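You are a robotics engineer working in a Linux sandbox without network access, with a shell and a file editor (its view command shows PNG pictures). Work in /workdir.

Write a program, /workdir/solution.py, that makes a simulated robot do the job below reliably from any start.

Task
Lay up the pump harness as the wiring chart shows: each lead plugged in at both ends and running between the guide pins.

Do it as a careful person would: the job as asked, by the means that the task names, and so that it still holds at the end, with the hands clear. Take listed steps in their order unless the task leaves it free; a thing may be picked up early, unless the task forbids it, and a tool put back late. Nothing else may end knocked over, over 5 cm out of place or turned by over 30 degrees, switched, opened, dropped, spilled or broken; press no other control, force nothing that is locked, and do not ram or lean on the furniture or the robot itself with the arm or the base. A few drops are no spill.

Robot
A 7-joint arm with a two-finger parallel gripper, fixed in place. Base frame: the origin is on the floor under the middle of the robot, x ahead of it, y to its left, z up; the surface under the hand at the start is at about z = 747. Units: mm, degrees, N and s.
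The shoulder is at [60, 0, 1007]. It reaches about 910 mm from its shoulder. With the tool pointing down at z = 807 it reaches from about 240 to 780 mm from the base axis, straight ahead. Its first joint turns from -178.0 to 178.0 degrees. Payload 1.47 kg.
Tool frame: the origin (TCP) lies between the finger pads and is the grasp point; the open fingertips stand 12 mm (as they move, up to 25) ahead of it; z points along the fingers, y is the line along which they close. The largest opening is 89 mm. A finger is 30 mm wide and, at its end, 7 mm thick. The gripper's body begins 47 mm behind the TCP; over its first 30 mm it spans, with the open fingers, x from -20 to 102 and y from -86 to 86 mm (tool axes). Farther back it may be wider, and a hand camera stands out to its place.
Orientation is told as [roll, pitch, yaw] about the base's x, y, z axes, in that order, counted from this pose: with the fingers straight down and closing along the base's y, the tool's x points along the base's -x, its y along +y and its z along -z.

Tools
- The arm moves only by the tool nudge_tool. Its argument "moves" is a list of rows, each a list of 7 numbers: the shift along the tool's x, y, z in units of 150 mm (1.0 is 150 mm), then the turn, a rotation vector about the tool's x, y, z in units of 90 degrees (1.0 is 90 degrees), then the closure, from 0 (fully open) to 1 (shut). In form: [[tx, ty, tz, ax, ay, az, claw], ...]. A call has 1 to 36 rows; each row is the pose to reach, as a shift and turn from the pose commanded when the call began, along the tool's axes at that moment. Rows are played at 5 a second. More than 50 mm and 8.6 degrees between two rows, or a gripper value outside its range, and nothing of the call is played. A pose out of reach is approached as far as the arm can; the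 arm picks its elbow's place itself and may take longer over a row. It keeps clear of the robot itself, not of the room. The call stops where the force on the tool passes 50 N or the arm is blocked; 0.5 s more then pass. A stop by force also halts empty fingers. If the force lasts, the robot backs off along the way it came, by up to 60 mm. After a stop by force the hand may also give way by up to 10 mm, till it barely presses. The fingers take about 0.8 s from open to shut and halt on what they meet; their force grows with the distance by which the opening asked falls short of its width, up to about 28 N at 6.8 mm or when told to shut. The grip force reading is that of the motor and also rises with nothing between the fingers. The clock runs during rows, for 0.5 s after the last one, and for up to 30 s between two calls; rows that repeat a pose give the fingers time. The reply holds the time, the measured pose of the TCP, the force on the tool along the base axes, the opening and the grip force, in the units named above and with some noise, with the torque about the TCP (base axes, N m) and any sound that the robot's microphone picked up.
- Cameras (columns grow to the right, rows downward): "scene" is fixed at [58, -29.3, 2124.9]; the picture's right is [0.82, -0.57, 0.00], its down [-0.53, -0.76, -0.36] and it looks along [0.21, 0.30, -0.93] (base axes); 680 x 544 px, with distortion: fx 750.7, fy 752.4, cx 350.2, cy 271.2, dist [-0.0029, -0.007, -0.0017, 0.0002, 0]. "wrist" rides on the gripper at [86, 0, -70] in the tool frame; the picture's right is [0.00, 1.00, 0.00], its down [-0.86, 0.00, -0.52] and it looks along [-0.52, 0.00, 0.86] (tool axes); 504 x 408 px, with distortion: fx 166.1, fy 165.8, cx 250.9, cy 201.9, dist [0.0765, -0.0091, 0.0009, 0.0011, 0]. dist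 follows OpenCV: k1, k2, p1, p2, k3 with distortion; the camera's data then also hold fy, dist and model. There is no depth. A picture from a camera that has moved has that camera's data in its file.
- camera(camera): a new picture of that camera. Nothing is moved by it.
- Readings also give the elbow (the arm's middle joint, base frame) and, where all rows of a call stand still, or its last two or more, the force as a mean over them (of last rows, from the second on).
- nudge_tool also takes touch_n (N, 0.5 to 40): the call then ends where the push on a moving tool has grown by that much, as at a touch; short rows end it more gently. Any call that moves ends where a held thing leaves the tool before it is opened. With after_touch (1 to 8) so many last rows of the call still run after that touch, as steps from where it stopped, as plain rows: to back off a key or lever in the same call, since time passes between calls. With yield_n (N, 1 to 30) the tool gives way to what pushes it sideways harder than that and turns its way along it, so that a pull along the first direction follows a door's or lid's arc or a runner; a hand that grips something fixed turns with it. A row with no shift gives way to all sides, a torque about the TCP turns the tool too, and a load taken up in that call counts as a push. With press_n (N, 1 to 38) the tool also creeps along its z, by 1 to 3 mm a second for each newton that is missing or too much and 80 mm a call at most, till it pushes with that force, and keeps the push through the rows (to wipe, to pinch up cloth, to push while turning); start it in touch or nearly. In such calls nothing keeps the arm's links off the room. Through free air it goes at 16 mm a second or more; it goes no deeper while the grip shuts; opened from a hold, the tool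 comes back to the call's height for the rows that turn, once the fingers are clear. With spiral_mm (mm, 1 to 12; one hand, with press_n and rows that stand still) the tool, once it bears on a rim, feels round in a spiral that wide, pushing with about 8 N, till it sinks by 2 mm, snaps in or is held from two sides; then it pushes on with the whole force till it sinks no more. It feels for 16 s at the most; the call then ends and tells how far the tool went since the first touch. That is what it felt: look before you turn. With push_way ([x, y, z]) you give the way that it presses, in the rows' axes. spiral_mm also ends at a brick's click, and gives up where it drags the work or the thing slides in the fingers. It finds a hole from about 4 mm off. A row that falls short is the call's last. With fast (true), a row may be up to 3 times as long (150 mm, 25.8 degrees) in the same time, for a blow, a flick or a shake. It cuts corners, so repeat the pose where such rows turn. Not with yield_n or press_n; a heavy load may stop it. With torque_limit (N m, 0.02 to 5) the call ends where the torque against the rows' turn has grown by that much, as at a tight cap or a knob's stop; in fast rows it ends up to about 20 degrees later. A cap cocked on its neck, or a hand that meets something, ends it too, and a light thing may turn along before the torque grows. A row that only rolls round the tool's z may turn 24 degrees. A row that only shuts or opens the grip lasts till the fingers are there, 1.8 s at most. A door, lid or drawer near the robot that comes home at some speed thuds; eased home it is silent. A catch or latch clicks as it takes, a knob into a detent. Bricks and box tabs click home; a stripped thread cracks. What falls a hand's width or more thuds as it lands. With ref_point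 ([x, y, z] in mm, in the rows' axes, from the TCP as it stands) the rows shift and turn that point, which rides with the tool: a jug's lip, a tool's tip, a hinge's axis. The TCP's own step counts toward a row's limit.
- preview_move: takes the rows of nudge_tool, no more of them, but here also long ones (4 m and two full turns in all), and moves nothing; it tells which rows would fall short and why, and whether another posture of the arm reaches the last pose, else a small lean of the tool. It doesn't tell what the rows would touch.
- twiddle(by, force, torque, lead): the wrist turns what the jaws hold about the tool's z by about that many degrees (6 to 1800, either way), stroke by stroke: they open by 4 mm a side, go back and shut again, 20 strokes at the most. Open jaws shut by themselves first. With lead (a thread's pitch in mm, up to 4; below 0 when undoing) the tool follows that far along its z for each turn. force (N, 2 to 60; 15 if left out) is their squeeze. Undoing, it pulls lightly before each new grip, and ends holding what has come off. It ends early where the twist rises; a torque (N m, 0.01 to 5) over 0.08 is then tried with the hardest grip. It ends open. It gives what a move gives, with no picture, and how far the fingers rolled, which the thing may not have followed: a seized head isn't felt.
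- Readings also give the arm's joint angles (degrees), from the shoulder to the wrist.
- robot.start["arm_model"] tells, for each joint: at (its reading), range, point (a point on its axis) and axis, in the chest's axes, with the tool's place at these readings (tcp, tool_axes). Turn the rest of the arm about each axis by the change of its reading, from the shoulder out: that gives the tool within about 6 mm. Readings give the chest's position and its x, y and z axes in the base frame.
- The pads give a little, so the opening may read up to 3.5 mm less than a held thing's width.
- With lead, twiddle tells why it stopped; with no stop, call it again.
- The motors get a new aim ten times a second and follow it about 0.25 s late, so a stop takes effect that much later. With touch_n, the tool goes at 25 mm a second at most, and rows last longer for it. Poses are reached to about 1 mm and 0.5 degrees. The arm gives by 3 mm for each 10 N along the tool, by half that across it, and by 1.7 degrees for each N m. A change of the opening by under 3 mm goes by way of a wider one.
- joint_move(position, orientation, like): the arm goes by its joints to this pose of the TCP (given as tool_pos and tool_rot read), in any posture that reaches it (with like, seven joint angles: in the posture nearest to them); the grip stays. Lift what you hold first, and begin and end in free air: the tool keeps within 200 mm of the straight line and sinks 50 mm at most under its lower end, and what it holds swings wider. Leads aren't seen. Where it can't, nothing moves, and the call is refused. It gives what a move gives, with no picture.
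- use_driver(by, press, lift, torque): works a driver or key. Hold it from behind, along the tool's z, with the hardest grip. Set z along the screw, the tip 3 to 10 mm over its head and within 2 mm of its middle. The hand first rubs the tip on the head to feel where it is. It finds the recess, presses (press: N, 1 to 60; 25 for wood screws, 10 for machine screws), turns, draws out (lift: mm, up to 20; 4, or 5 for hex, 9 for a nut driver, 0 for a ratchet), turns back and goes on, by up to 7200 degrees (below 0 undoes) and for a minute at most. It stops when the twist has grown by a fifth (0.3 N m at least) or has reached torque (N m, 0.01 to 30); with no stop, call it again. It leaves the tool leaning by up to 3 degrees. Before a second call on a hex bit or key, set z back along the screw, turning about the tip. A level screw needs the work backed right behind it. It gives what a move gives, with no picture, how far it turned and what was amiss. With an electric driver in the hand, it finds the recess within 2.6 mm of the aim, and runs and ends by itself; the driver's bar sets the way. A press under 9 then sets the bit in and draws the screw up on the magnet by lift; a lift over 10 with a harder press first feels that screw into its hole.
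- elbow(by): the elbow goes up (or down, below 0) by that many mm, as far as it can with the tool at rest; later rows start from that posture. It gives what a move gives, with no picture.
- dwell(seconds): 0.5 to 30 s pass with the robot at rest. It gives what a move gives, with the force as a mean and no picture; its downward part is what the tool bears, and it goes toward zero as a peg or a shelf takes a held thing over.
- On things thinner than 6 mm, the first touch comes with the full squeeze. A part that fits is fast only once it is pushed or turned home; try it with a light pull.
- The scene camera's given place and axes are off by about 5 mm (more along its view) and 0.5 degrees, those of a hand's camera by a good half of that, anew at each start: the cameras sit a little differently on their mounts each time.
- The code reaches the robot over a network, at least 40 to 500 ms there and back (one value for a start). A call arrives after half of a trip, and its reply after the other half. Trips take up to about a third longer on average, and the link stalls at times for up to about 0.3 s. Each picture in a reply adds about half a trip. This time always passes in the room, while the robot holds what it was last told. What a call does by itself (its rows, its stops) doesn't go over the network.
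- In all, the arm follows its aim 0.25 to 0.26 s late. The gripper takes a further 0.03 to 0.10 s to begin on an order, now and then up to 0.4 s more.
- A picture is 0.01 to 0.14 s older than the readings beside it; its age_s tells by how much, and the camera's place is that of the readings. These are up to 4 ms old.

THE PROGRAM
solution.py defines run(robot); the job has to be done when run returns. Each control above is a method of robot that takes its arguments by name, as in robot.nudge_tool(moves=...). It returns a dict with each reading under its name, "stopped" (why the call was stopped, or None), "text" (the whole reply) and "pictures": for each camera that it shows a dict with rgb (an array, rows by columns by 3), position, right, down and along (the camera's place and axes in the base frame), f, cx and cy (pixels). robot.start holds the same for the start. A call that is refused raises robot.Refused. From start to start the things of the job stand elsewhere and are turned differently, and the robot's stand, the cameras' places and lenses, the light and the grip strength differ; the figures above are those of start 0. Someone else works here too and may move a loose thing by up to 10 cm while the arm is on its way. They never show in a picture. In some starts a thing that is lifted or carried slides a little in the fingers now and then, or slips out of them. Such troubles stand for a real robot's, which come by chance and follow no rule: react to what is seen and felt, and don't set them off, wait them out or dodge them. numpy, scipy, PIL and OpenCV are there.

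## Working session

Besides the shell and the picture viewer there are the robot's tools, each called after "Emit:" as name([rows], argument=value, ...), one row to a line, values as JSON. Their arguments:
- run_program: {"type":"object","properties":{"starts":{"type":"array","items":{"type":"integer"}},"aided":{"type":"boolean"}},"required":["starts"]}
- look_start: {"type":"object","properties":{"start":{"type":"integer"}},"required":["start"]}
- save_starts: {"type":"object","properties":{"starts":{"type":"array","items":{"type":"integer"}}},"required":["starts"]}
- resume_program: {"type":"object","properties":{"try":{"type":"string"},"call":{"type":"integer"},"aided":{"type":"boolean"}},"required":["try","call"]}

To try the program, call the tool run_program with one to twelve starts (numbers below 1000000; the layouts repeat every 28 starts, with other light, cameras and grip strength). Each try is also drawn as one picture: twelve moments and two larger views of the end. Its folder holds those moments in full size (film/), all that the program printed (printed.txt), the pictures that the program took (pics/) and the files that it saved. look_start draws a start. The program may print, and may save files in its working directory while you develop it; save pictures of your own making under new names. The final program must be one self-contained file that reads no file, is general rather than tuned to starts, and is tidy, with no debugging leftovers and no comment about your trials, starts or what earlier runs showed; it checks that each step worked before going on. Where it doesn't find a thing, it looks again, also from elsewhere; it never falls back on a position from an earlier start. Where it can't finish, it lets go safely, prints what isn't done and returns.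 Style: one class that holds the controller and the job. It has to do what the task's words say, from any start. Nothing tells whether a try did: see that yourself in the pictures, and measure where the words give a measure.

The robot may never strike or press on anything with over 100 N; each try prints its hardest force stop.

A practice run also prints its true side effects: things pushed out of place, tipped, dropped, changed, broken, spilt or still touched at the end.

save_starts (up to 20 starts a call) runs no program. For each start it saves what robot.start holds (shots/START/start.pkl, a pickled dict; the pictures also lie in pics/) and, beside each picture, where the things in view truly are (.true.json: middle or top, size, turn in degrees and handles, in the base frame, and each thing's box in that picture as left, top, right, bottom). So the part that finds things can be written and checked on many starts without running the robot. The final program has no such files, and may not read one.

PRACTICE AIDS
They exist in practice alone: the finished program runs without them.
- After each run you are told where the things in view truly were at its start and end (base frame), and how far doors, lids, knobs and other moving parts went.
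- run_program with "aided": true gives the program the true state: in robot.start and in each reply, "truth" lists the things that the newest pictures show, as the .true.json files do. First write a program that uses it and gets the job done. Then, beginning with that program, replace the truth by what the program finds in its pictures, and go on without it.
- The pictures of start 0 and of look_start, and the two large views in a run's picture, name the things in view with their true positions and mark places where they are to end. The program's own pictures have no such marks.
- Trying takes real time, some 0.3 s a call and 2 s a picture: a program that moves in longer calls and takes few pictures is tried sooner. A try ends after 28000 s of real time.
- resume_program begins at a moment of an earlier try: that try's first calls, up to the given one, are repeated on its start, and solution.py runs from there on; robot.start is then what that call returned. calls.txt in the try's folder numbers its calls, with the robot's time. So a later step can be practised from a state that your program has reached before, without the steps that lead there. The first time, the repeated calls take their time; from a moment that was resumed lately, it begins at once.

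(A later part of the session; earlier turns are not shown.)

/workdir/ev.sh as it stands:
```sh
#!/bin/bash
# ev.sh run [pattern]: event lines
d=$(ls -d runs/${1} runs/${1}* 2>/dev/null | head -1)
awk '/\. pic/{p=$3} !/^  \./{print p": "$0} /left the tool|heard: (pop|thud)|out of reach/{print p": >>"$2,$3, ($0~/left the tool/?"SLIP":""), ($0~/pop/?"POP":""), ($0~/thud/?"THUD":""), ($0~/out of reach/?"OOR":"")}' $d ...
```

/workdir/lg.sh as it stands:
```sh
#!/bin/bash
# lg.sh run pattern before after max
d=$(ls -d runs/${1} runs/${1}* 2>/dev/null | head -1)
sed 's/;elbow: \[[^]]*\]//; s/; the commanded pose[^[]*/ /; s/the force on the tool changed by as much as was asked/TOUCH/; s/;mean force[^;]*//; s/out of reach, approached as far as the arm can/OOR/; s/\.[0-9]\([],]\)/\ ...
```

```bash
cd /workdir; sed -n 305,485p src/p5_job.py
```

```text
    def survey(self, middle=0.0):
        """Pictures from all round the bench at v = `middle`, each time a little different."""
        self.surveys += 1
        sway = (-15, 0, 15)[self.surveys % 3]
        side = np.sign(to_board(self.board, self.tcp)[1] - middle) or 1
        half = [(-150, 70 - sway, 230, -90, 18), (-50 + sway, 105 + sway, 250, 0, 20), (125, 105 + sway, 250, 0, 10)]
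        stations = half + [(45 - sway, 0, 235, 0, 12)] + [(u, -v, w, -heading, tilt) for u, v, w, heading, tilt in half[::-1]]
        return [self.look_from(u, middle + side * v, w, side * heading, tilt) for u, v, w, heading, tilt in stations]

    def look_along(self, u, middle):
        """Three pictures of the bench around v = `middle`, which show it from 230 short of `u` to 70 beyond."""
        step = 90 * (np.sign(middle - to_board(self.board, self.tcp)[1]) or 1)
        return [self.look_from(u, middle + v, 245, 0, tilt) for v, tilt in ((-step, -6), (0, 14), (step, -6))]

    def find_board(self):
        """Find the board, then measure it and the hand camera's mounting from the socket holes."""
        pictures = self.robot.start["pictures"]
        views = [make_view(pictures["scene"]), make_view(pictures["wrist"], self.reply["opening"])]
        self.grip(JAWS)
        self.move(at_height(self.pose(), 1100))
        for bearing in (20, -25, 65, -70, 110, None):
            score, board = max(map(spot_board, views), key=lambda found: found[0])
            if score > .33:
                break
            if bearing is None:
                raise RuntimeError("the board was not found")
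            self.face(bearing, bearing)
            views = [self.picture(), make_view(self.robot.camera(camera="scene")["pictures"]["scene"])]
        self.board = board
        self.face(heading_of(board.origin - SHOULDER), board.yaw)
        for rise in (0, -15, 15):
            views = [self.look_from(-20, 0, 230, 0, 22)]
            score, board = spot_board(views[0])
            if score > .33:
                self.board = board
            for side in (1, -1):
                views.append(self.look_from(-30, 100 * side, 180 + rise, 0, 25))
                views.append(self.look_from(-35, 280 * side, 150 + rise, -75 * side, 70))
                views.append(self.look_from(0, 165 * side, 180 + rise, -90 * side, 31))
            board, fix, used = measure_board(views, self.board)
            if used >= 18:
                self.board, self.fix = board, fix
                return
        raise RuntimeError("the sockets could not be measured")

    def choose_lead(self, colours):
        """The lead to do next: one that lies on top, has clear plugs and is near the board."""
        sides = {self.side[colour] for colour in colours} if self.side.keys() >= set(colours) else {1, -1}
        costs = {colour: 100.0 for colour in colours}
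        for side in sorted(sides, key=lambda side: -side * to_board(self.board, self.tcp)[1]):
            try:
                views = self.look_along(-25, 300 * side)
            except RuntimeError as error:
                print(error)
                self.withdraw()
                continue
            over = sum((lies_across(view, self.board, side) for view in views), Counter())
            for colour in colours:
                plugs = [plug for plug in find_plugs(views, colour, self.board) if plug.fit > .55][:2]
                if plugs:
                    offset = np.mean([to_board(self.board, plug.centre)[1] for plug in plugs])
                    cost = (abs(offset) / 150 + 2 - len(plugs)
                            + sum(8 * crowding(views, colour, plug.centre, plug.heading) for plug in plugs)
                            + sum(4 * (over[other, colour] > over[colour, other] + 3) for other in colours))
                    if cost < costs[colour]:
                        costs[colour], self.side[colour] = cost, 1 if offset > 0 else -1
            self.debug_log("OVER", over, costs)
        return min(colours, key=costs.get)

    def seek_plugs(self, colour, count):
        """The lead's loose plugs, as many as `count`, and the pictures taken to find them."""
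        side = self.side.get(colour, 1)
        plugs, views = [], []
        stations = [(-25, 300), (65, 220), (-25, 120), (90, 20), (-25, 470), (110, 330), (-25, -220), (90, -220)]
        for u, middle in stations if count == 2 else [stations[1], stations[0], *stations[2:]]:
            views += self.look_along(u, side * middle)
            plugs = find_plugs(views[-3:], colour, self.board, plugs)[:count]
            self.debug_plug(colour, *plugs)
            if len(plugs) == count and plugs[-1].fit > .58:
                break
        return plugs, views

    def measure_plug(self, colour, plug):
        """Look closely from both sides and from right over the plug, ending there."""
        views = []
        for aside in (70, -70, 0):
            (self.move if views else self.travel)(eyeing(self.board, plug, aside))
            views.append(self.picture())
        best = gauge_plug(views, colour, plug)
        self.debug_measure(colour, plug, len(views), best)
        return best

    # ------------------------------------------------------------ plugging in

    def holds_plug(self):
        return 10.3 < self.reply["opening"] < 13.5

    def take(self, plug):
        """Grip a loose plug across its body, as deeply as the ground allows, and lift it."""
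        pose = leant(self.board, plug_grip(plug.centre, plug.heading, plug.pitch, 0), np.arange(-30, 1, 5.0))
        depth = min(clearance(self.board, pose._replace(roll=0.0), self.home, .5) - .7, 7)
        if depth < 1.5 or not -25 < plug.pitch < 60 or not within_reach(pose):
            raise RuntimeError("the plug lies too awkwardly to grip")
        pose = shifted(pose, -depth * along(plug.heading, plug.pitch + 90))
        self.lean = plug.pitch - pose.tilt
        self.grip(18)
        turning = abs(wrap(self.pose().heading - pose.heading)) > 45
        (self.travel if turning else self.move)(backed(pose, 35))
        self.feel(pose)
        self.depth = (plug.centre - self.pose().tip) @ along(plug.heading, plug.pitch + 90)
        self.debug_log("DEPTH", round(depth, 1), round(self.depth, 1), pose.roll, round(self.lean))
        if self.depth < .5:
            raise RuntimeError("the fingers met something beside the plug")
        self.grip(0)
        if not self.holds_plug():
            raise RuntimeError("the fingers did not close on the plug alone")
        self.rise(100)

    def free_spot(self, views, colour, name, other, distance=392):
        """Where a plug can lie clear beyond socket `name`, its lead drawn out straight from `other`: (place, heading)."""
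        lane = heading_of(SOCKETS[name] - SOCKETS[other])
        choices = []
        for swing in range(-24, 25, 3):
            place = SOCKETS[other] + distance * along(lane + swing) + (TABLE_W + 6) * UP
            spot, heading = to_base(self.board, place), self.board.yaw + lane + swing + 180
            if abs(place[0]) < 70:
                choices.append((abs(swing) / 12 + 10 * crowding(views, colour, spot, heading, 2), swing, spot, heading))
        self.debug_log("SPOT", [(round(c[0], 1), c[1]) for c in choices], to_board(self.board, min(choices)[2]).round())
        return min(choices)[2:]

    def socket_pose(self, name, lift, back=0.0):
        """The hand pose with the held plug `lift` above home and `back` outside it, swung toward the robot as reach asks."""
        side = np.sign(SOCKETS[name][1])
        centre = to_base(self.board, SOCKETS[name] + UP * SEATED_W)
        poses = [plug_grip(centre, self.board.yaw - side * (90 - swing), 90, self.depth, self.lean)
                 for swing in range(6, 48, 2)]
        pose = next((pose for pose in poses if within_reach(shifted(pose, -BACK_OFF * along(pose.heading)))), poses[-1])
        return shifted(pose, lift * UP - back * along(pose.heading))

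    def drape(self, name, mate, spot):
        """Lift the held plug till the lead hangs over its `mate`, land that on `spot`, and lead on to above socket `name`."""
        over = at_height(self.socket_pose(name, 0), self.board.origin[2] + CRUISE_W - 15)._replace(tilt=50.0)

        def hanging_over(place):
            headings = over.heading + np.linspace(0, 1, 10) * wrap(self.board.yaw - over.heading)
            poses = [at_height(Pose(place - 70 * along(heading), heading, 50.0), self.board.origin[2] + HANG_W)
                     for heading in headings]
            return next(filter(within_reach, poses), reachable(poses[0]))

        if not self.jump(hanging_over(mate)):
            self.move(hanging_over(mate), stride=24)
        self.move(hanging_over(spot), stride=12)
        self.debug_hang()

        # A very slow landing stops the swing; a swinging plug would roll over and twist the lead.
        self.move(shifted(hanging_over(spot), -24 * UP), stride=.4)
        self.debug_hang()
        self.move(over, stride=16)
        self.debug_hang()

    def lift_over(self, name, other):
        """Bring the held plug above socket `name`, lifting its cable over what stands on the board."""
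        start = at_height(self.pose(), self.board.origin[2] + CRUISE_W - 15)._replace(roll=0.0)
        over = at_height(self.socket_pose(name, 0), start.tip[2])._replace(tilt=20.0)
        if other in self.home:
            inward = to_base(self.board, SOCKETS[other]) - start.tip
            start = shifted(start, unit(inward * [1, 1, 0]) * max(np.hypot(*inward[:2]) - 320, 0))
            span = np.linalg.norm(SOCKETS[name] - SOCKETS[other])
            over = at_height(over, self.board.origin[2] + SEATED_W + np.sqrt(max(350 ** 2 - span ** 2, 140 ** 2)))
        self.move(reachable(start), reachable(over), stride=28)

    def lay_out(self, spot, heading):
        """Set the held plug down on a spot, its cable leaving with this heading."""
        pose = leant(self.board, plug_grip(spot + 25 * UP, heading, 0, self.depth, self.lean))
        self.travel(shifted(pose, 130 * UP + 70 * along(heading)), stride=24)
        self.feel(pose, limit=4, stride=10)
        self.put_down()

    def push_home(self, name, spiral):
        """From beside the socket, set the held plug on its hole and press it in."""
```

```bash
cd /workdir; cat src/p4_cable.py; cat src/dev.py; ls runs/029_start36 runs/029_start36/film; cat sh.py
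```

```text
# ---------------------------------------------------------------- cables

def lies_across(view, board, side):
    """Counts by pair of colours (upper, lower) of places beside the board where one lead interrupts another."""
    plane = grid(np.arange(-220, 190, 1.5), side * np.arange(180, 640, 1.5), [TABLE_W + 3])[:, :, 0]
    pixels = project(view, to_base(board, plane))
    flat = {colour: sample(view.colour[colour], pixels) for colour in WIRING}
    ways = along(np.arange(0, 180, 6.0))[:, None, :2] / 1.5

    def both_sides(colour, cells, distances):
        """For each cell and direction, the least of a colour at these distances to either side."""
        steps = ways * np.r_[distances, np.negative(distances)][:, None]
        return sample(flat[colour], (cells[:, None, None] + steps)[..., ::-1]).min(-1)

    pairs = Counter()
    for upper in WIRING:
        for lower in WIRING:
            cells = np.argwhere((flat[upper] > .6) & (flat[lower] < .3) & (ndimage.maximum_filter(flat[lower], 9) > .5))
            if upper == lower or not len(cells):
                continue
            runs_on = both_sides(upper, cells, [4, 8, 12]).max(1)
            broken = np.max([both_sides(lower, cells, [gap, gap + 4, gap + 8]).max(1) for gap in (5, 8, 12)], axis=0)
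            pairs[upper, lower] = int((np.minimum(runs_on, broken) > .4).sum())
    return pairs


def strands(view):
    """For each colour, how surely each pixel shows a thin line of it, however faint."""
    levels = np.clip(128 + 100 * view.tint, 0, 255).round().astype(np.uint8)
    around = np.dstack([cv2.medianBlur(levels[..., k], 41) for k in (0, 1)]) / 100 - 1.28
    local = cv2.GaussianBlur(view.tint, (0, 0), .6) - around * ramp(np.linalg.norm(around, axis=-1, keepdims=True), .3, .2)
    strength, hue = np.hypot(local[..., 0], local[..., 1]), np.degrees(np.arctan2(local[..., 1], local[..., 0]))
    maps = {}
    for colour, (low, high) in {"red": (-12, 22), "yellow": (-96, -62), "green": (-172, -126), "blue": (98, 142)}.items():
        middle, width = (low + high) / 2, (high - low) / 2
        own = strength * ramp(abs(wrap(hue - middle)), width + 6, width)
        peak = cv2.dilate(own, np.ones((5, 5), np.uint8))
        maps[colour] = ramp(own / np.maximum(peak, .25), .25, .8) * view.clear
    maps["black"] = view.colour["black"]
    return {colour: own - .5 * cv2.morphologyEx(own, cv2.MORPH_OPEN, np.ones((13, 13))) for colour, own in maps.items()}


def carve(views, board, middle):
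    """For each colour, the places around v = `middle` where no view rules it out: (board points, support)."""
    cells = grid(np.arange(-240, 210, 3.0), middle + np.arange(-222, 223, 3.0), np.arange(TABLE_W + 2, 150, 3.0))
    cells = cells[cells[..., 2] > ground(cells)]
    spread = np.ones((3, 3), np.uint8)
    evidence = []
    for view in views:
        lines = strands(view)
        cover = np.max([*lines.values(), *view.colour.values()], axis=0)
        for x, y in project(view, to_base(board, PINS)):
            cv2.circle(cover, (round(x), round(y)), 2, 1.0, -1)
        doubt = np.maximum(.1 + .35 * cv2.dilate(cover, spread), .6 * (1 - view.clear))
        evidence.append({colour: np.maximum((own + cv2.dilate(own, spread)) / 2, doubt) for colour, own in lines.items()})

    def support(cells, maps):
        return np.prod([sample(image, project(view, to_base(board, cells)), .6)
                        for view, image in zip(views, maps)], axis=0) ** (1 / len(views))

    anything = [np.max(list(maps.values()), axis=0) for maps in evidence]
    cells = np.vstack([part[support(part, anything) > .5] for part in np.array_split(cells, 20)])
    cells = cells[sum(sample(view.clear, project(view, to_base(board, cells))) for view in views) > 1.5]
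    found = {colour: support(cells, [maps[colour] for maps in evidence]) for colour in WIRING}
    return {colour: (cells[values > .42], values[values > .42]) for colour, values in found.items()}


def trace(cells, support, start, end=None):
    """A cable's course through the carved places from `start` to `end`, or as far as it shows.

    Returns a row (u, v, w, support) for every 2 mm, or None."""
    ends = np.array([start] if end is None else [start, end], float)
    points, support = np.vstack([ends, cells]), np.r_[[.7] * len(ends), support]
    tree = cKDTree(points)
    links = [(k, near) for k, point in enumerate(ends) for near in tree.query_ball_point(point, 15) if near >= len(ends)]
    a, b = np.unique(np.vstack([tree.query_pairs(5.5, output_type="ndarray"), *links]), axis=0).T
    cost = support ** -5.0
    weights = np.linalg.norm(points[a] - points[b], axis=1) * (cost[a] + cost[b]) / 2

    # Stretches that do not show are bridged, at a price.
    sure = np.flatnonzero(support > .68)
    sure = sure[np.unique(np.round(points[sure] / 6), axis=0, return_index=True)[1]]
    c, d = sure[cKDTree(points[sure]).query_pairs(20 if end is None else 80, output_type="ndarray")].T
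    gaps = np.linalg.norm(points[c] - points[d], axis=1)
    c, d, gaps = c[gaps > 6], d[gaps > 6], gaps[gaps > 6]
    graph = sparse.coo_matrix((np.r_[weights, 60 * gaps] + .01, (np.r_[a, c], np.r_[b, d])), shape=(len(points),) * 2)
    distance, before = dijkstra(graph.tocsr(), directed=False, indices=0, return_predecessors=True)
    last = 1
    if end is None:
        run = np.zeros(len(points))
        for k in np.argsort(distance)[1:np.isfinite(distance).sum()]:
            run[k] = run[before[k]] + np.linalg.norm(points[k] - points[before[k]])
        last = np.argmax(np.where(run < LEAD_LENGTH, 8 * run - distance, -np.inf))
    if last == 0 or not np.isfinite(distance[last]):
        return None
    chain = [last]
    while chain[-1] != 0:
        chain.append(before[chain[-1]])
    path = points[chain[::-1]]
    for k, near in enumerate(tree.query_ball_point(path[1:-1], 5.5)):
        path[k + 1] = np.average(points[near], axis=0, weights=support[near] ** 8)
    run = np.r_[0, np.cumsum(np.linalg.norm(np.diff(path, axis=0), axis=1))]
    if run[-1] < 60:
        return None
    path = np.stack([np.interp(np.arange(0, run[-1], 2), run, path[:, k]) for k in range(3)], -1)
    path = ndimage.gaussian_filter1d(path, 2, axis=0, mode="nearest")
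    return np.c_[path, [support[near].max(initial=0) for near in tree.query_ball_point(path, 3.5)]]


def holds_on(path, places, cables):
    """Those of these places on a course that show well: (how awkward it is to grip there, index, heading, pitch, depth)."""
    points, holds = path[:, :3], []
    for k in places:
        if 7 <= k < len(path) - 7 and (seen := path[k - 4:k + 5, 3].mean()) > .66:
            way = points[k + 7] - points[k - 7]
            heading, pitch = heading_of(way), pitch_of(way)
            offset = (np.vstack([points[abs(np.arange(len(path)) - k) > 20], *cables]) - points[k]) @ turn("z", heading)
            beside = offset[(abs(offset[:, 0]) < 19) & (abs(offset[:, 1]) < 18), 2]
            depth = min(np.clip(-5 - beside.max(initial=-99), 5, 11), points[k, 2] - ground(points[k]))
            awkward = (beside > -5 - depth).sum() + 20 * (1 - seen) + abs(pitch) / 10 + 28 - np.linalg.norm(way) - depth / 4
            holds.append((awkward, k, heading, pitch, depth))
    return holds


def crossings(path):
    """Where the course crosses the plane of the guide pins: (u, w) for each crossing."""
    k = np.flatnonzero((path[:-1, 1] > 0) != (path[1:, 1] > 0))
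    share = (path[k, 1] / (path[k, 1] - path[k + 1, 1]))[:, None]
    return (path[k] * (1 - share) + path[k + 1] * share)[:, [0, 2]]


def in_guide(path, height):
    """Whether the course shows over a lead's whole length and passes between the pins, below this height."""
    if path is None or abs(2 * len(path) - LEAD_LENGTH) > 55 or 2 * (path[8:-8, 3] < .45).sum() > 45:
        return False
    return sum(abs(u) < 14.5 and w < height for u, w in crossings(path)) % 2 == 1




import pickle, time, traceback
np.set_printoptions(suppress=True)
LOG = open('log.txt', 'w', buffering=1)
def log(*a):
    builtins.print(*a, file=LOG)


MAX_CLOCK, MAX_FAULTS, FAULTS, MODE = 2400, 8, [], 'full'
class Abort(Exception): pass


class Spy:
    """Logs every call (development only)."""
    def __init__(self, robot):
        self.r = robot; self.start = robot.start; self.Refused = robot.Refused; self.truth = robot.start.get('truth', []); self.n = self.pic = 0
    def __getattr__(self, name):
        def call(**kw):
            rep = getattr(self.r, name)(**kw); self.n += 1
            if rep.get('clock', 0) > MAX_CLOCK or len(FAULTS) > MAX_FAULTS: raise Abort()
            if name == 'camera':
                self.truth = rep.get('truth', []); self.pic += 1
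                log('  . pic', self.pic, kw['camera'])
            else:
                t = [x for x in rep['text'].split('\n') if not x.startswith(('chest', 'joints allow', 'ft_t', 'grip_f', 'stops so', 'joint angles', 'clock', 'tool_rot'))]
                log('  .', self.n, '%.0fs' % rep['clock'], name[:5], len(kw.get('moves', [])), {k: v for k, v in kw.items() if k in ('touch_n', 'press_n')} or '', ';'.join(t).replace('contact_force', 'F').replace('tool_pos', 'P').replace('opening', 'op'), np.round(rep['joint angles']).astype(int).tolist())
            return rep
        return call


class Dev(HarnessJob):
    def debug_plug(self, colour, *plugs):
        T = [t for t in self.robot.truth if t['name'] == colour + ' harness plug']
        for q in plugs:
            s = 'PLUG %s fit %.2f at %s h %.0f p %.0f' % (colour, q.fit, to_board(self.board, q.centre).round(), q.heading - self.board.yaw, q.pitch)
            if T:
                t = min(T, key=lambda t: np.linalg.norm(q.centre - t['centre'])); e = q.centre - t['centre']
                s += ' ERR along %.1f side %.1f z %.1f head %.0f tilt %s' % (e @ along(q.heading), e @ along(q.heading + 90), e[2], (q.heading - t.get('yaw', 0)) % 180 - 90, t.get('tilt'))
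            log(s)
    def debug_measure(self, colour, plug, n, *fits):
        self.debug_plug(colour, *fits)
        pickle.dump((self.board, self.fix, colour, plug, n, self.robot.pic, [t for t in self.robot.truth if t['name'] == colour + ' harness plug']), open('meas%03d.pkl' % self.robot.pic, 'wb'))
    def debug_paths(self, paths):
        log('PATHS', ' | '.join('%s:%s' % (c[:3], None if p is None else '%d x%s u%d' % (2 * len(p), crossings(p).round().astype(int).tolist(), 2 * (p[8:-8, 3] < .45).sum())) for c, p in paths.items()))
        Z = {n: t['centre'][2] for n in SOCKETS for t in self.robot.truth if 'plug' in t['name'] and np.linalg.norm(to_board(self.board, t['centre']) - SOCKETS[n] - 12 * UP) < 9}
        log('SEAT', ' '.join('%s:%.1f' % (n, z - 785) for n, z in Z.items()))
        pickle.dump((self.board, self.fix, paths, self.robot.pic), open('paths%03d.pkl' % self.robot.pic, 'wb'))
    def debug_hang(self):
        if MODE != 'hang': return
        self.robot.camera(camera='scene')
        T = [t for t in self.robot.truth if t['name'] == self.colour + ' harness plug']
        log('HANG tip', to_board(self.board, self.pose().tip).round(), 'h', round(self.pose().heading - self.board.yaw), [(to_board(self.board, t['centre']).round().tolist(), t.get('tilt')) for t in T if t['centre'][2] < self.tcp[2] - 70])
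    def connect(self, colour):
        self.colour = colour; HarnessJob.connect(self, colour)
    def lay_up(self):
        if MODE != 'survey': return HarnessJob.lay_up(self)
        self.side['black'] = 1
        plugs, views = self.seek_plugs('black', 2)
        for plug in plugs: self.measure_plug('black', plug)
        raise Abort()
    def debug_log(self, *a):
        log(*a)
    def debug_snap(self, camera='wrist'):
        self.robot.camera(camera=camera)


import builtins
def print(*a):
    builtins.print(*a); log('!!', *a); FAULTS.append(a)

def run(robot):
    j = Dev(Spy(robot))
    try: j.run()
    except Abort: builtins.print('ABORT')
    except Exception as e:
        log(traceback.format_exc()); print('CRASH', repr(e))

runs/029_start36:
calls.txt
film
film.png
log.txt
meas019.pkl
meas025.pkl
meas052.pkl
meas058.pkl
meas066.pkl
meas074.pkl
meas101.pkl
meas107.pkl
meas131.pkl
meas137.pkl
meas182.pkl
meas188.pkl
paths032.pkl
paths040.pkl
paths081.pkl
paths089.pkl
paths114.pkl
paths122.pkl
paths144.pkl
paths152.pkl
paths160.pkl
paths168.pkl
paths176.pkl
paths195.pkl
paths203.pkl
paths211.pkl
paths219.pkl
paths227.pkl
paths234.pkl
paths242.pkl
paths250.pkl
paths258.pkl
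paths266.pkl
paths274.pkl
paths282.pkl
paths289.pkl
paths297.pkl
pics
printed.txt
solution.py

runs/029_start36/film:
00_0s.png
01_53s.png
02_139s.png
03_223s.png
04_348s.png
05_545s.png
06_835s.png
07_1034s.png
08_1276s.png
09_1578s.png
10_2155s.png
11_2401s.png
"""sh.py run cols scale pic[:x,y,w,h] ..."""
from dv import *
import sys
d='/workdir/runs/'+sys.argv[1];fs=picfiles(d);cols=int(sys.argv[2]);k=float(sys.argv[3]);out=[];box=None
for a in sys.argv[4:]:
    n,*b=a.split(':');p=loadpic(fs[int(n)-1]);im=bgr(p)
    if b: box=list(map(int,b[0].split(',')))
    if box: im=im[box[1]:box[1]+box[3],box[0]:box[0]+box[2]]
    im=cv2.resize(im,None,fx=k,fy=k,interpolation=cv2.INTER_CUBIC if k>1 else cv2.INTER_AREA)
    if out: im=cv2.resize(im,out[0].shape[1::-1])
    cv2.putText(im,n,(3,14),0,.5,(255,0,255),2);out.append(im)
while len(out)%cols: out.append(out[0]*0)
cv2.imwrite('v/a.png',np.vstack([np.hstack(out[i:i+cols]) for i in range(0,len(out),cols)]))
```

```bash
cd /workdir; python3 sh.py 029_start36 2 1.6 37 39 86 88
```

```text
(no output)
```

View /workdir/v/a.png

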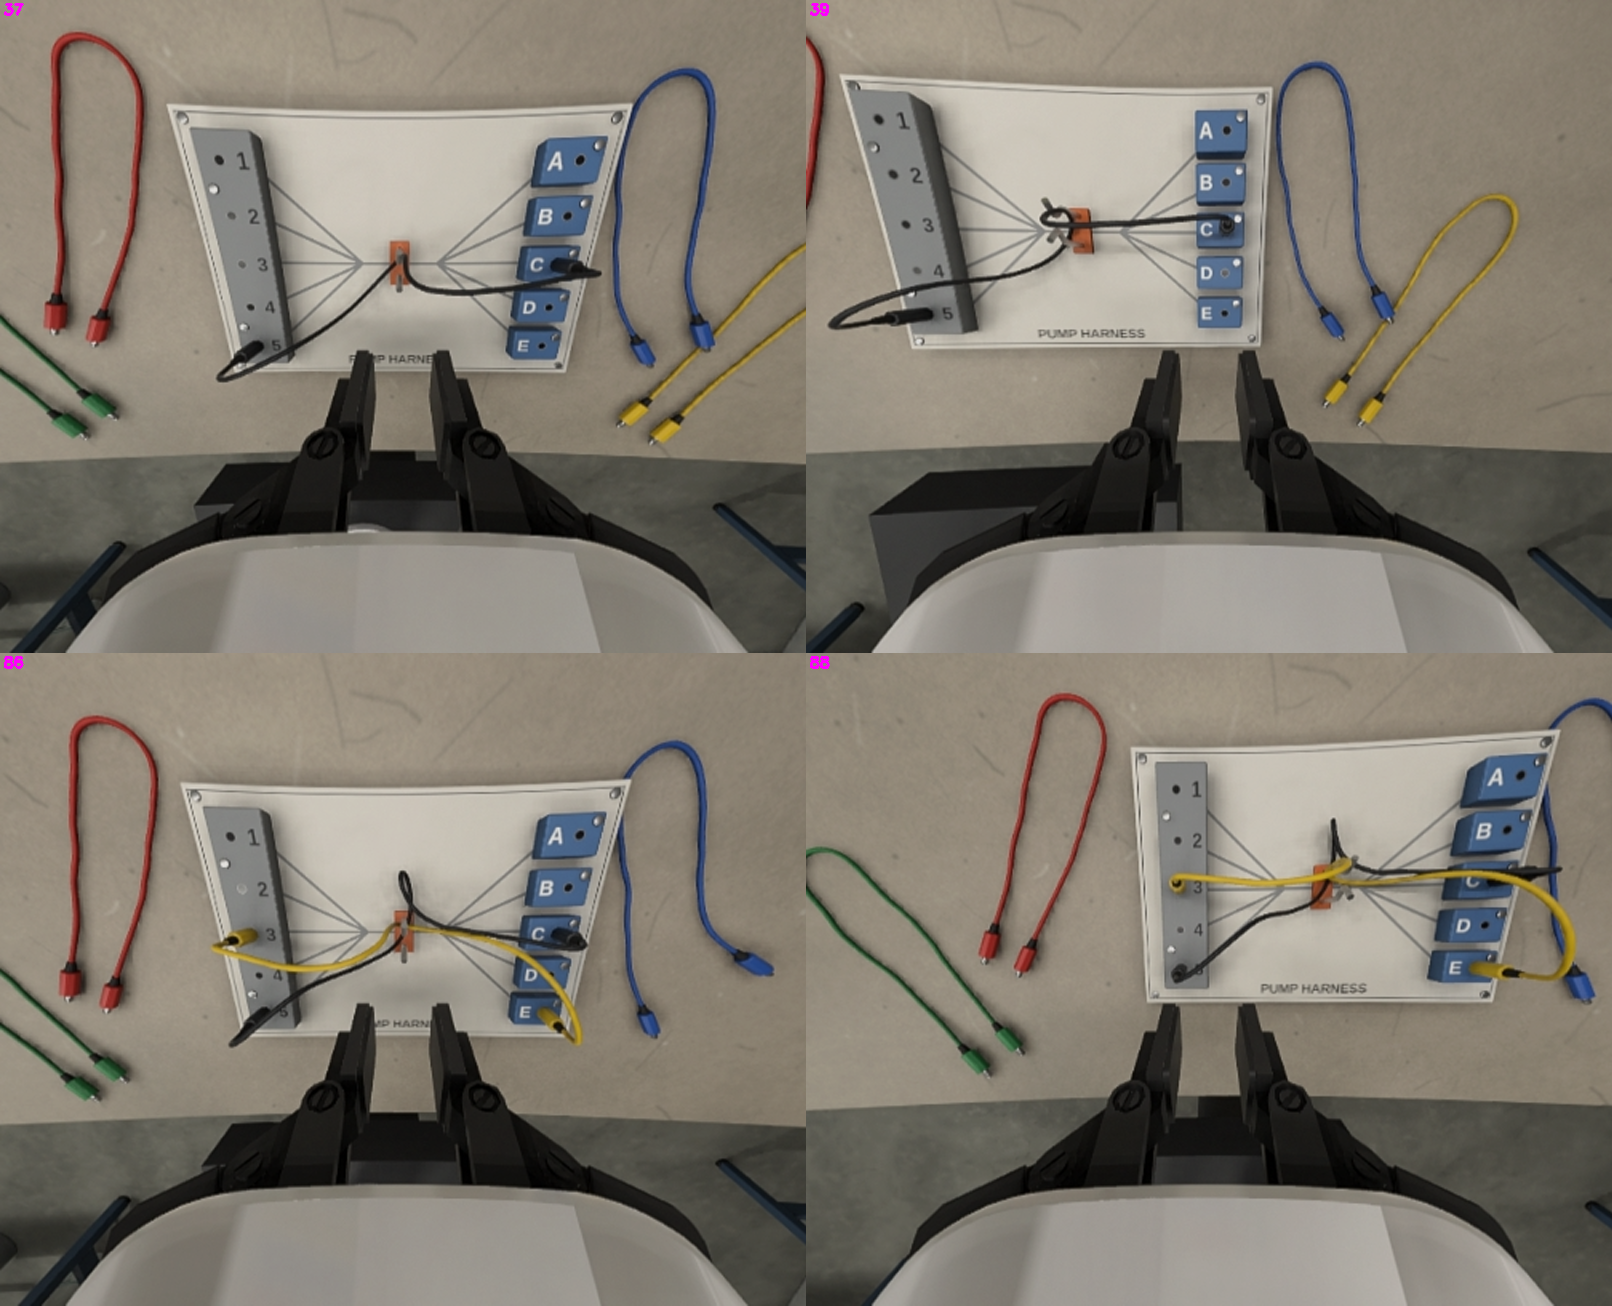

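```bash
cd /workdir; python3 sh.py 029_start36 3 2.4 162:130,60,230,190 163 165 166 167 168 197 199 200 202 203 204
```

```text
(no output)
```

View /workdir/v/a.png

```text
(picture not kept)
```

```bash
cd /workdir; ./ev.sh 029_start36 | head -60; ./lg.sh 029_start36 'passed its limit' 8 4
```

```text
13: LEAD black
16: PLUG black fit 0.62 at [-164 238 -26] h -31 p 3
19: PLUG black fit 0.90 at [-164 238 -27] h -32 p -2
19: DEPTH 4.2 4.2 0.0 5
19: SPOT [-27 284 -28]
22: PLUG black fit 0.62 at [-28 231 -25] h -102 p -22
25: PLUG black fit 0.84 at [-26 230 -22] h -87 p 21
25: DEPTH 7 7.0 0.0 5
32: PATHS bla:458 x[[64 22]] u0
32: SEAT 5:1.0 C:0.0
32: LAY black 239
32: GRASP 458 218 [ 50.7 42.8 -16.2 0.9] h -31 t 0 r 0.0 cost 4.3
40: PATHS bla:460 x[[6 -1]] u0
40: SEAT 5:1.0 C:0.0
46: LEAD yellow
49: PLUG yellow fit 0.78 at [-188 -298 -27] h -30 p 0
52: PLUG yellow fit 0.99 at [-167 -260 -28] h -31 p 6
52: DEPTH 5.4 5.4 0.0 5
52: SPOT [ -27 -284 -28]
55: PLUG yellow fit 0.90 at [ -19 -246 -22] h 77 p 16
58: PLUG yellow fit 0.99 at [ -20 -245 -25] h 78 p 25
58: DEPTH 5.1 5.1 0.0 5
60: LAYOUT False
60: SPOT [ -46 -254 -28]
63: PLUG yellow fit 0.78 at [ -48 -251 -22] h 82 p 16
66: PLUG yellow fit 0.99 at [ -50 -253 -24] h 84 p 15
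66: DEPTH 7 7.0 0.0 5
68: LAYOUT False
68: SPOT [ -46 -254 -28]
71: PLUG yellow fit 0.76 at [ -43 -253 -18] h 93 p 10
74: PLUG yellow fit 0.99 at [ -45 -253 -24] h 88 p 21
74: DEPTH 6.9 6.9 0.0 5
81: PATHS yel:454 x[[76 25]] u0 | bla:462 x[[6 1]] u0
81: SEAT 3:1.0 5:1.0 C:0.0 E:1.0
81: LAY yellow 217
81: GRASP 454 236 [ 81.3 -53.4 13.5 1 ] h 54 t -12 r 0.0 cost 0.2
89: PATHS yel:452 x[[7 1]] u0 | bla:410 x[[9 -18]] u0
89: SEAT 3:1.0 5:1.0 C:1.0 E:1.0
95: LEAD blue
98: PLUG blue fit 0.92 at [ -98 -256 -27] h 31 p -3
101: PLUG blue fit 0.97 at [ -99 -256 -27] h 31 p 0
101: DEPTH 4.7 4.7 0.0 5
101: SPOT [ 53 -285 -28]
104: PLUG blue fit 0.92 at [ 30 -227 -22] h 111 p 24
107: PLUG blue fit 0.95 at [ 29 -227 -23] h 112 p 20
107: DEPTH 7 7.0 0.0 5
114: PATHS blu:452 x[[171 -10]] u0 | yel:450 x[[8 -1]] u0 | bla:400 x[[-1 -8]] u0
114: SEAT 2:0.0 3:1.0 5:1.0 A:0.0 C:1.0 E:1.0
114: LAY blue 219
114: GRASP 452 238 [171.4 -4.8 -10.7 0.7] h 92 t 8 r -24.0 cost 10.2
122: PATHS blu:454 x[[3 -6]] u0 | yel:454 x[[8 4]] u0 | bla:406 x[[7 -13]] u0
122: SEAT 2:0.0 3:1.0 5:1.0 A:0.0 C:1.0 E:1.0
125: LEAD red
128: PLUG red fit 0.99 at [-79 305 -27] h -16 p -7
131: PLUG red fit 0.99 at [-79 304 -27] h -16 p 0
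131: DEPTH 4.7 4.7 0.0 5
131: SPOT [ 63 273 -28]
134: PLUG red fit 0.98 at [ 61 228 -23] h -101 p 28
137: PLUG red fit 0.98 at [ 61 227 -23] h -101 p 23
137: DEPTH 7 7.0 0.0 5
  . 872 1750s 12  P: [472 -35 857];F: [-0 -0 -0];op: 26.8 [-30 2 19 134 20 50 61]
  . 873 1751s 2  P: [472 -35 857];F: [0 -0 -0];op: 18.2 [-30 2 19 134 20 50 61]
  . 874 1754s 10 {'touch_n': 5.0} P: [471 -24 815];F: [-0 0 0];op: 18.2 [-29 7 19 137 20 42 61]
  . 875 1755s 2  P: [471 -25 815];F: [-0 -0 0];op: 3.4 [-29 7 19 137 20 42 61]
  . 876 1759s 8 {'touch_n': 4} P: [472 -26 871];F: [-1 2 -2];op: 3.4;stopped in row 8: TOUCH [-26 -2 21 136 7 47 78]
  . 877 1763s 18 {'touch_n': 4} P: [474 -31 794];F: [-1 3 1];op: 3.4;stopped in row 18: TOUCH [-25 8 20 140 -5 32 90]
  . 878 1764s 2 {'touch_n': 4} P: [468 -32 795];F: [0 1 0];op: 3.4 [-25 7 20 142 -5 32 89]
  . 879 1766s 2  P: [468 -33 795];F: [-0 0 0];op: 44.4 [-25 7 20 142 -5 32 89]
  . 881 1767s 6  P: [468 -32 799];F: [0 0 -1];op: 44.4;stopped in row 2: the force on the tool passed its limit at 50 N (the readings are from after the stop) [-25 6 20 141 -4 32 89]
!! the arm was stopped (stopped in row 2: the force on the tool passed its limit at 50 N (the readings are from after the stop) 
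  . 882 1768s 2  P: [468 -32 799];F: [0 -0 -0];op: 44.4 [-25 6 20 142 -4 32 89]
  . 883 1771s 11  P: [467 -32 949];F: [0 -0 0];op: 44.4 [-24 -11 19 132 4 59 82]
  . 884 1772s 2  P: [467 -32 949];F: [-1 -0 0];op: 26.6 [-24 -11 19 131 4 59 82]
  . 885 1775s joint 0  P: [387 -39 1110];F: [0 0 0];op: 26.6 [-8 -28 1 120 1 88 -7]
```

```bash
cd /workdir; python3 sh.py 029_start36 2 3 212:130,150,250,220 204 196 153; grep -n "origin\|Board" runs/029_start36/log.txt | head -3; grep -n "def make_view" -A48 src/p1_base.py; grep -n "PIN\|NECK" src/p1_base.py src/p2_board.py
```

```text
25:namespace(origin=array([474.54973341, -50.08856474, 773.67297854]), yaw=-0.14850674067469205) [ 0.06 -0.1  -0.2  -1.1   0.64 -1.89]
92:def make_view(picture, opening=None):
93-    """A picture with its camera and colour maps; `opening` masks the fingers in a hand picture."""
94-    left, _, right = np.linalg.svd(np.array([picture["right"], picture["down"], picture["along"]], float))
95-    view = SimpleNamespace(origin=np.array(picture["position"], float), axes=left @ right,
96-                           focal=np.array([picture["f"], picture.get("fy", picture["f"])], float),
97-                           centre=np.array([picture["cx"], picture["cy"]], float),
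98-                           dist=np.array(picture.get("dist", np.zeros(5)), float))
99-    rgb = np.asarray(picture["rgb"], np.float32)
100-    view.clear = np.ones(rgb.shape[:2], np.float32)
101-    if opening is not None:
102-        edge = np.array([(.11, .05), (.17, .18), (.21, .38), (.29, .48), (.55, .66), (.82, .74), (9, .78), (9, 9)])
103-        edge[:, 0] += opening * np.array([.0047, .0048, .0054, .0066, .008, .009, 0, 0])
104-        outline = np.vstack([edge, edge[::-1] * [-1, 1]]) * view.focal + view.centre
105-        cv2.fillPoly(view.clear, [np.round(outline).astype(np.int32)], 0)
106-
107-    logs = np.log(rgb + 8)
108-    maps = np.dstack([logs[..., 0] - logs[..., 1], logs[..., 2] - logs[..., 1], logs.mean(-1)])
109-    usable = maps[view.clear > 0]
110-    maps -= np.median(usable[usable[:, 2] >= np.median(usable[:, 2])], axis=0)
111-    view.tint, view.light = maps[..., :2].copy(), maps[..., 2].copy()
112-    view.pale = np.exp(view.light - view.tint.sum(-1) / 3 + np.minimum(view.tint.min(-1), 0))
113-    view.strength = np.hypot(maps[..., 0], maps[..., 1])
114-    hue = np.degrees(np.arctan2(maps[..., 1], maps[..., 0]))
115-    view.colour = {name: ramp(view.strength, .18, .5) * ramp(abs(wrap(hue - centre)), width + 14, width) * view.clear
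116-                   for (name, centre), width in zip(HUES.items(), (16, 12, 16, 24, 24))}
117-    around = cv2.morphologyEx(cv2.GaussianBlur(view.light, (0, 0), 1), cv2.MORPH_CLOSE, np.ones((31, 31), np.uint8))
118-    darkness = -np.maximum(view.light, view.light - around)
119-    neutral = ramp(view.strength, .42, .26) * view.clear
120-    view.dark = ramp(darkness, .45, 1.0) * view.clear
121-    view.colour["black"] = view.dark * neutral
122-
123-    # A black plug's glossy faces are no darker than its shadow, but the shadow keeps the table's warm tint.
124-    coolness = np.clip(128 + 200 * cv2.GaussianBlur(maps[..., 1] - maps[..., 0], (0, 0), .7), 0, 255).astype(np.uint8)
125-    coolness = np.clip((coolness - cv2.medianBlur(coolness, 51).astype(np.float32)) / 200, -.05, .18)
126-    view.plastic = {**view.colour, "black": ramp(darkness + 6 * coolness, .9, 1.5) * ramp(darkness, .2, .4) * neutral}
127-    return view
128-
129-
130-def corrected(view, fix):
131-    """The view with its camera turned (fix[:3]) and shifted (fix[3:]) in its own axes."""
132-    axes = Rotation.from_rotvec(fix[:3], degrees=True).as_matrix() @ view.axes
133-    return SimpleNamespace(**{**vars(view), "axes": axes, "origin": view.origin + fix[3:] @ view.axes})
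134-
135-
136-def project(view, points):
137-    """Pixels of base-frame points; far outside the picture for points that it cannot show."""
138-    local = (np.asarray(points, float) - view.origin) @ view.axes.T
139-    depth = np.maximum(local[..., 2], 1e-3)
140-    x, y = local[..., 0] / depth, local[..., 1] / depth
src/p1_base.py:27:TABLE_W, BOARD_W, PLATE_W, NECK_W, PIN_TOP_W = -33.5, -21.5, -17.5, 23.5, 35.5
src/p1_base.py:30:PINS = np.array([(u, 0.0, w) for u in (-13, 13) for w in np.arange(PLATE_W, PIN_TOP_W + 3, 2)])
```

View /workdir/v/a.png

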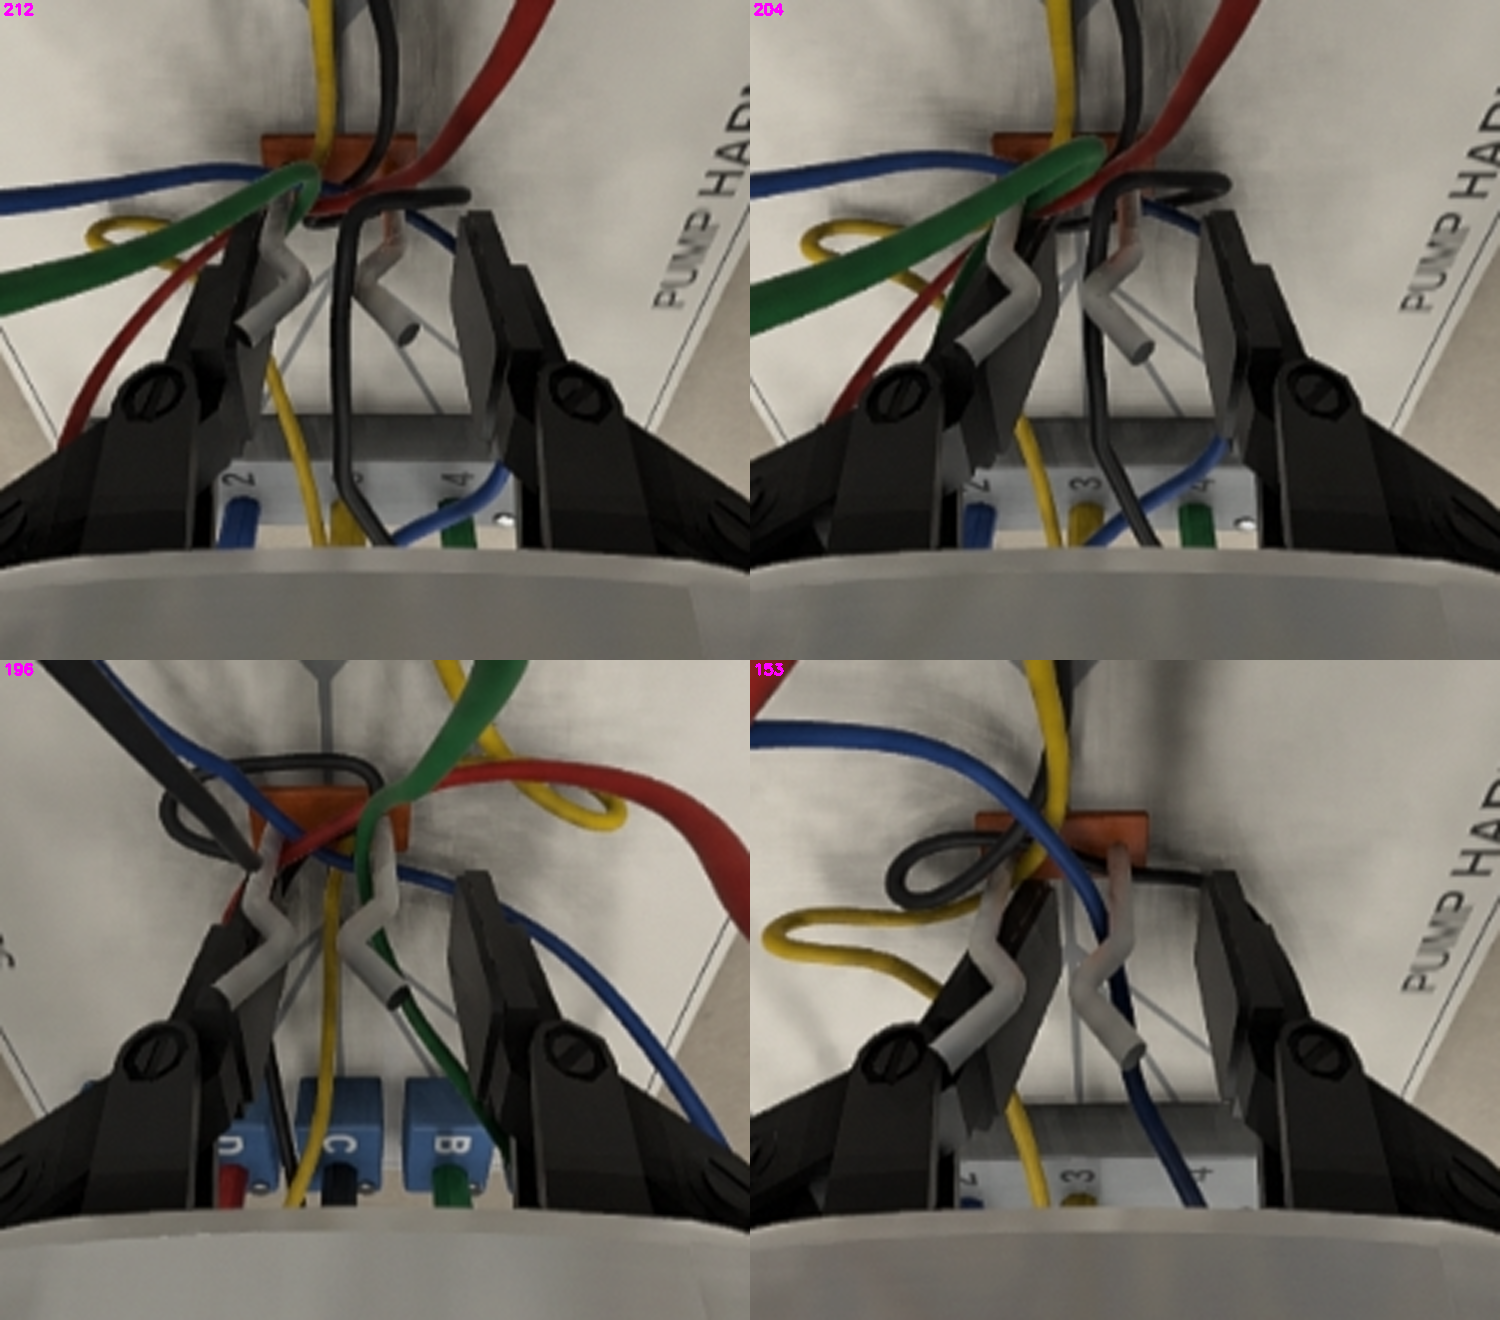

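```bash
cd /workdir; python3 sh.py 029_start36 2 2.2 59:100,110,310,260 60 67 68; W=230 ./lg.sh 029_start36 'LAYOUT' 16 0 1
```

```text
  . 229 436s 8 {'touch_n': 5.0} P: [453 -296 768];F: [-0 -0 1];op: 17.6 [-40 29 -3 113 24 51 -138]
DEPTH 5.1 5.1 0.0 5
  . 230 437s 2  P: [453 -296 768];F: [-1 0 4];op: 12.5 [-40 29 -3 113 24 52 -138]
  . 231 440s 8  P: [453 -297 868];F: [-0 0 -0];op: 12.5 [-40 19 -4 110 20 64 -133]
  . 232 442s 9  P: [397 -187 1015];F: [0 -0 -0];op: 12.5 [-36 -9 -3 119 16 82 -127]
  . 233 446s 13  P: [392 -230 840];F: [-0 -0 0];op: 12.5 [-55 52 -5 88 44 118 -157]
  . 234 449s 13 {'touch_n': 5.0} P: [397 -204 810];F: [-0 -0 0];op: 12.5 [-54 53 -4 92 44 113 -159]
  . 235 450s 1 {'touch_n': 5.0} P: [395 -203 807];F: [-0 -0 0];op: 12.5 [-54 54 -4 93 44 113 -160]
  . 236 464s 3 {'press_n': 20} P: [396 -198 795];F: [-0 -0 0];op: 11.9;the tool went since the first touch: [0 5 -4];stopped in row 3: it sank and bears again or is held from two sides [-54 52 -4 96 44 109 -162]
  . 237 466s 8 {'touch_n': 20} P: [396 -198 795];F: [-0 0 -0];op: 11.9;stopped in row 8: TOUCH [-54 52 -3 96 44 109 -161]
  . 239 469s 9  P: [394 -229 831];F: [0 0 -0];op: 11.9 [-57 54 -3 87 43 117 -157]
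  . 240 472s 11 {'touch_n': 5.0} P: [396 -204 811];F: [-0 -0 -0];op: 11.9 [-56 53 -2 93 43 112 -158]
  . 241 473s 1 {'touch_n': 5.0} P: [396 -204 807];F: [0 0 0];op: 11.9 [-56 53 -2 93 43 112 -159]
  . 242 486s 3 {'press_n': 20} P: [396 -198 795];F: [0 1 1];op: 11.9;the tool went since the first touch: [0 6 -5];stopped in row 3: it sank and bears again or is held from two sides [-56 52 -1 96 43 108 -161]
  . 243 489s 8 {'touch_n': 20} P: [396 -198 795];F: [-1 0 1];op: 11.9;stopped in row 8: TOUCH [-56 52 -1 96 43 108 -161]
  . 245 492s 9  P: [393 -230 833];F: [-0 -0 -0];op: 11.9 [-59 53 -1 88 42 116 -155]
LAYOUT False
```

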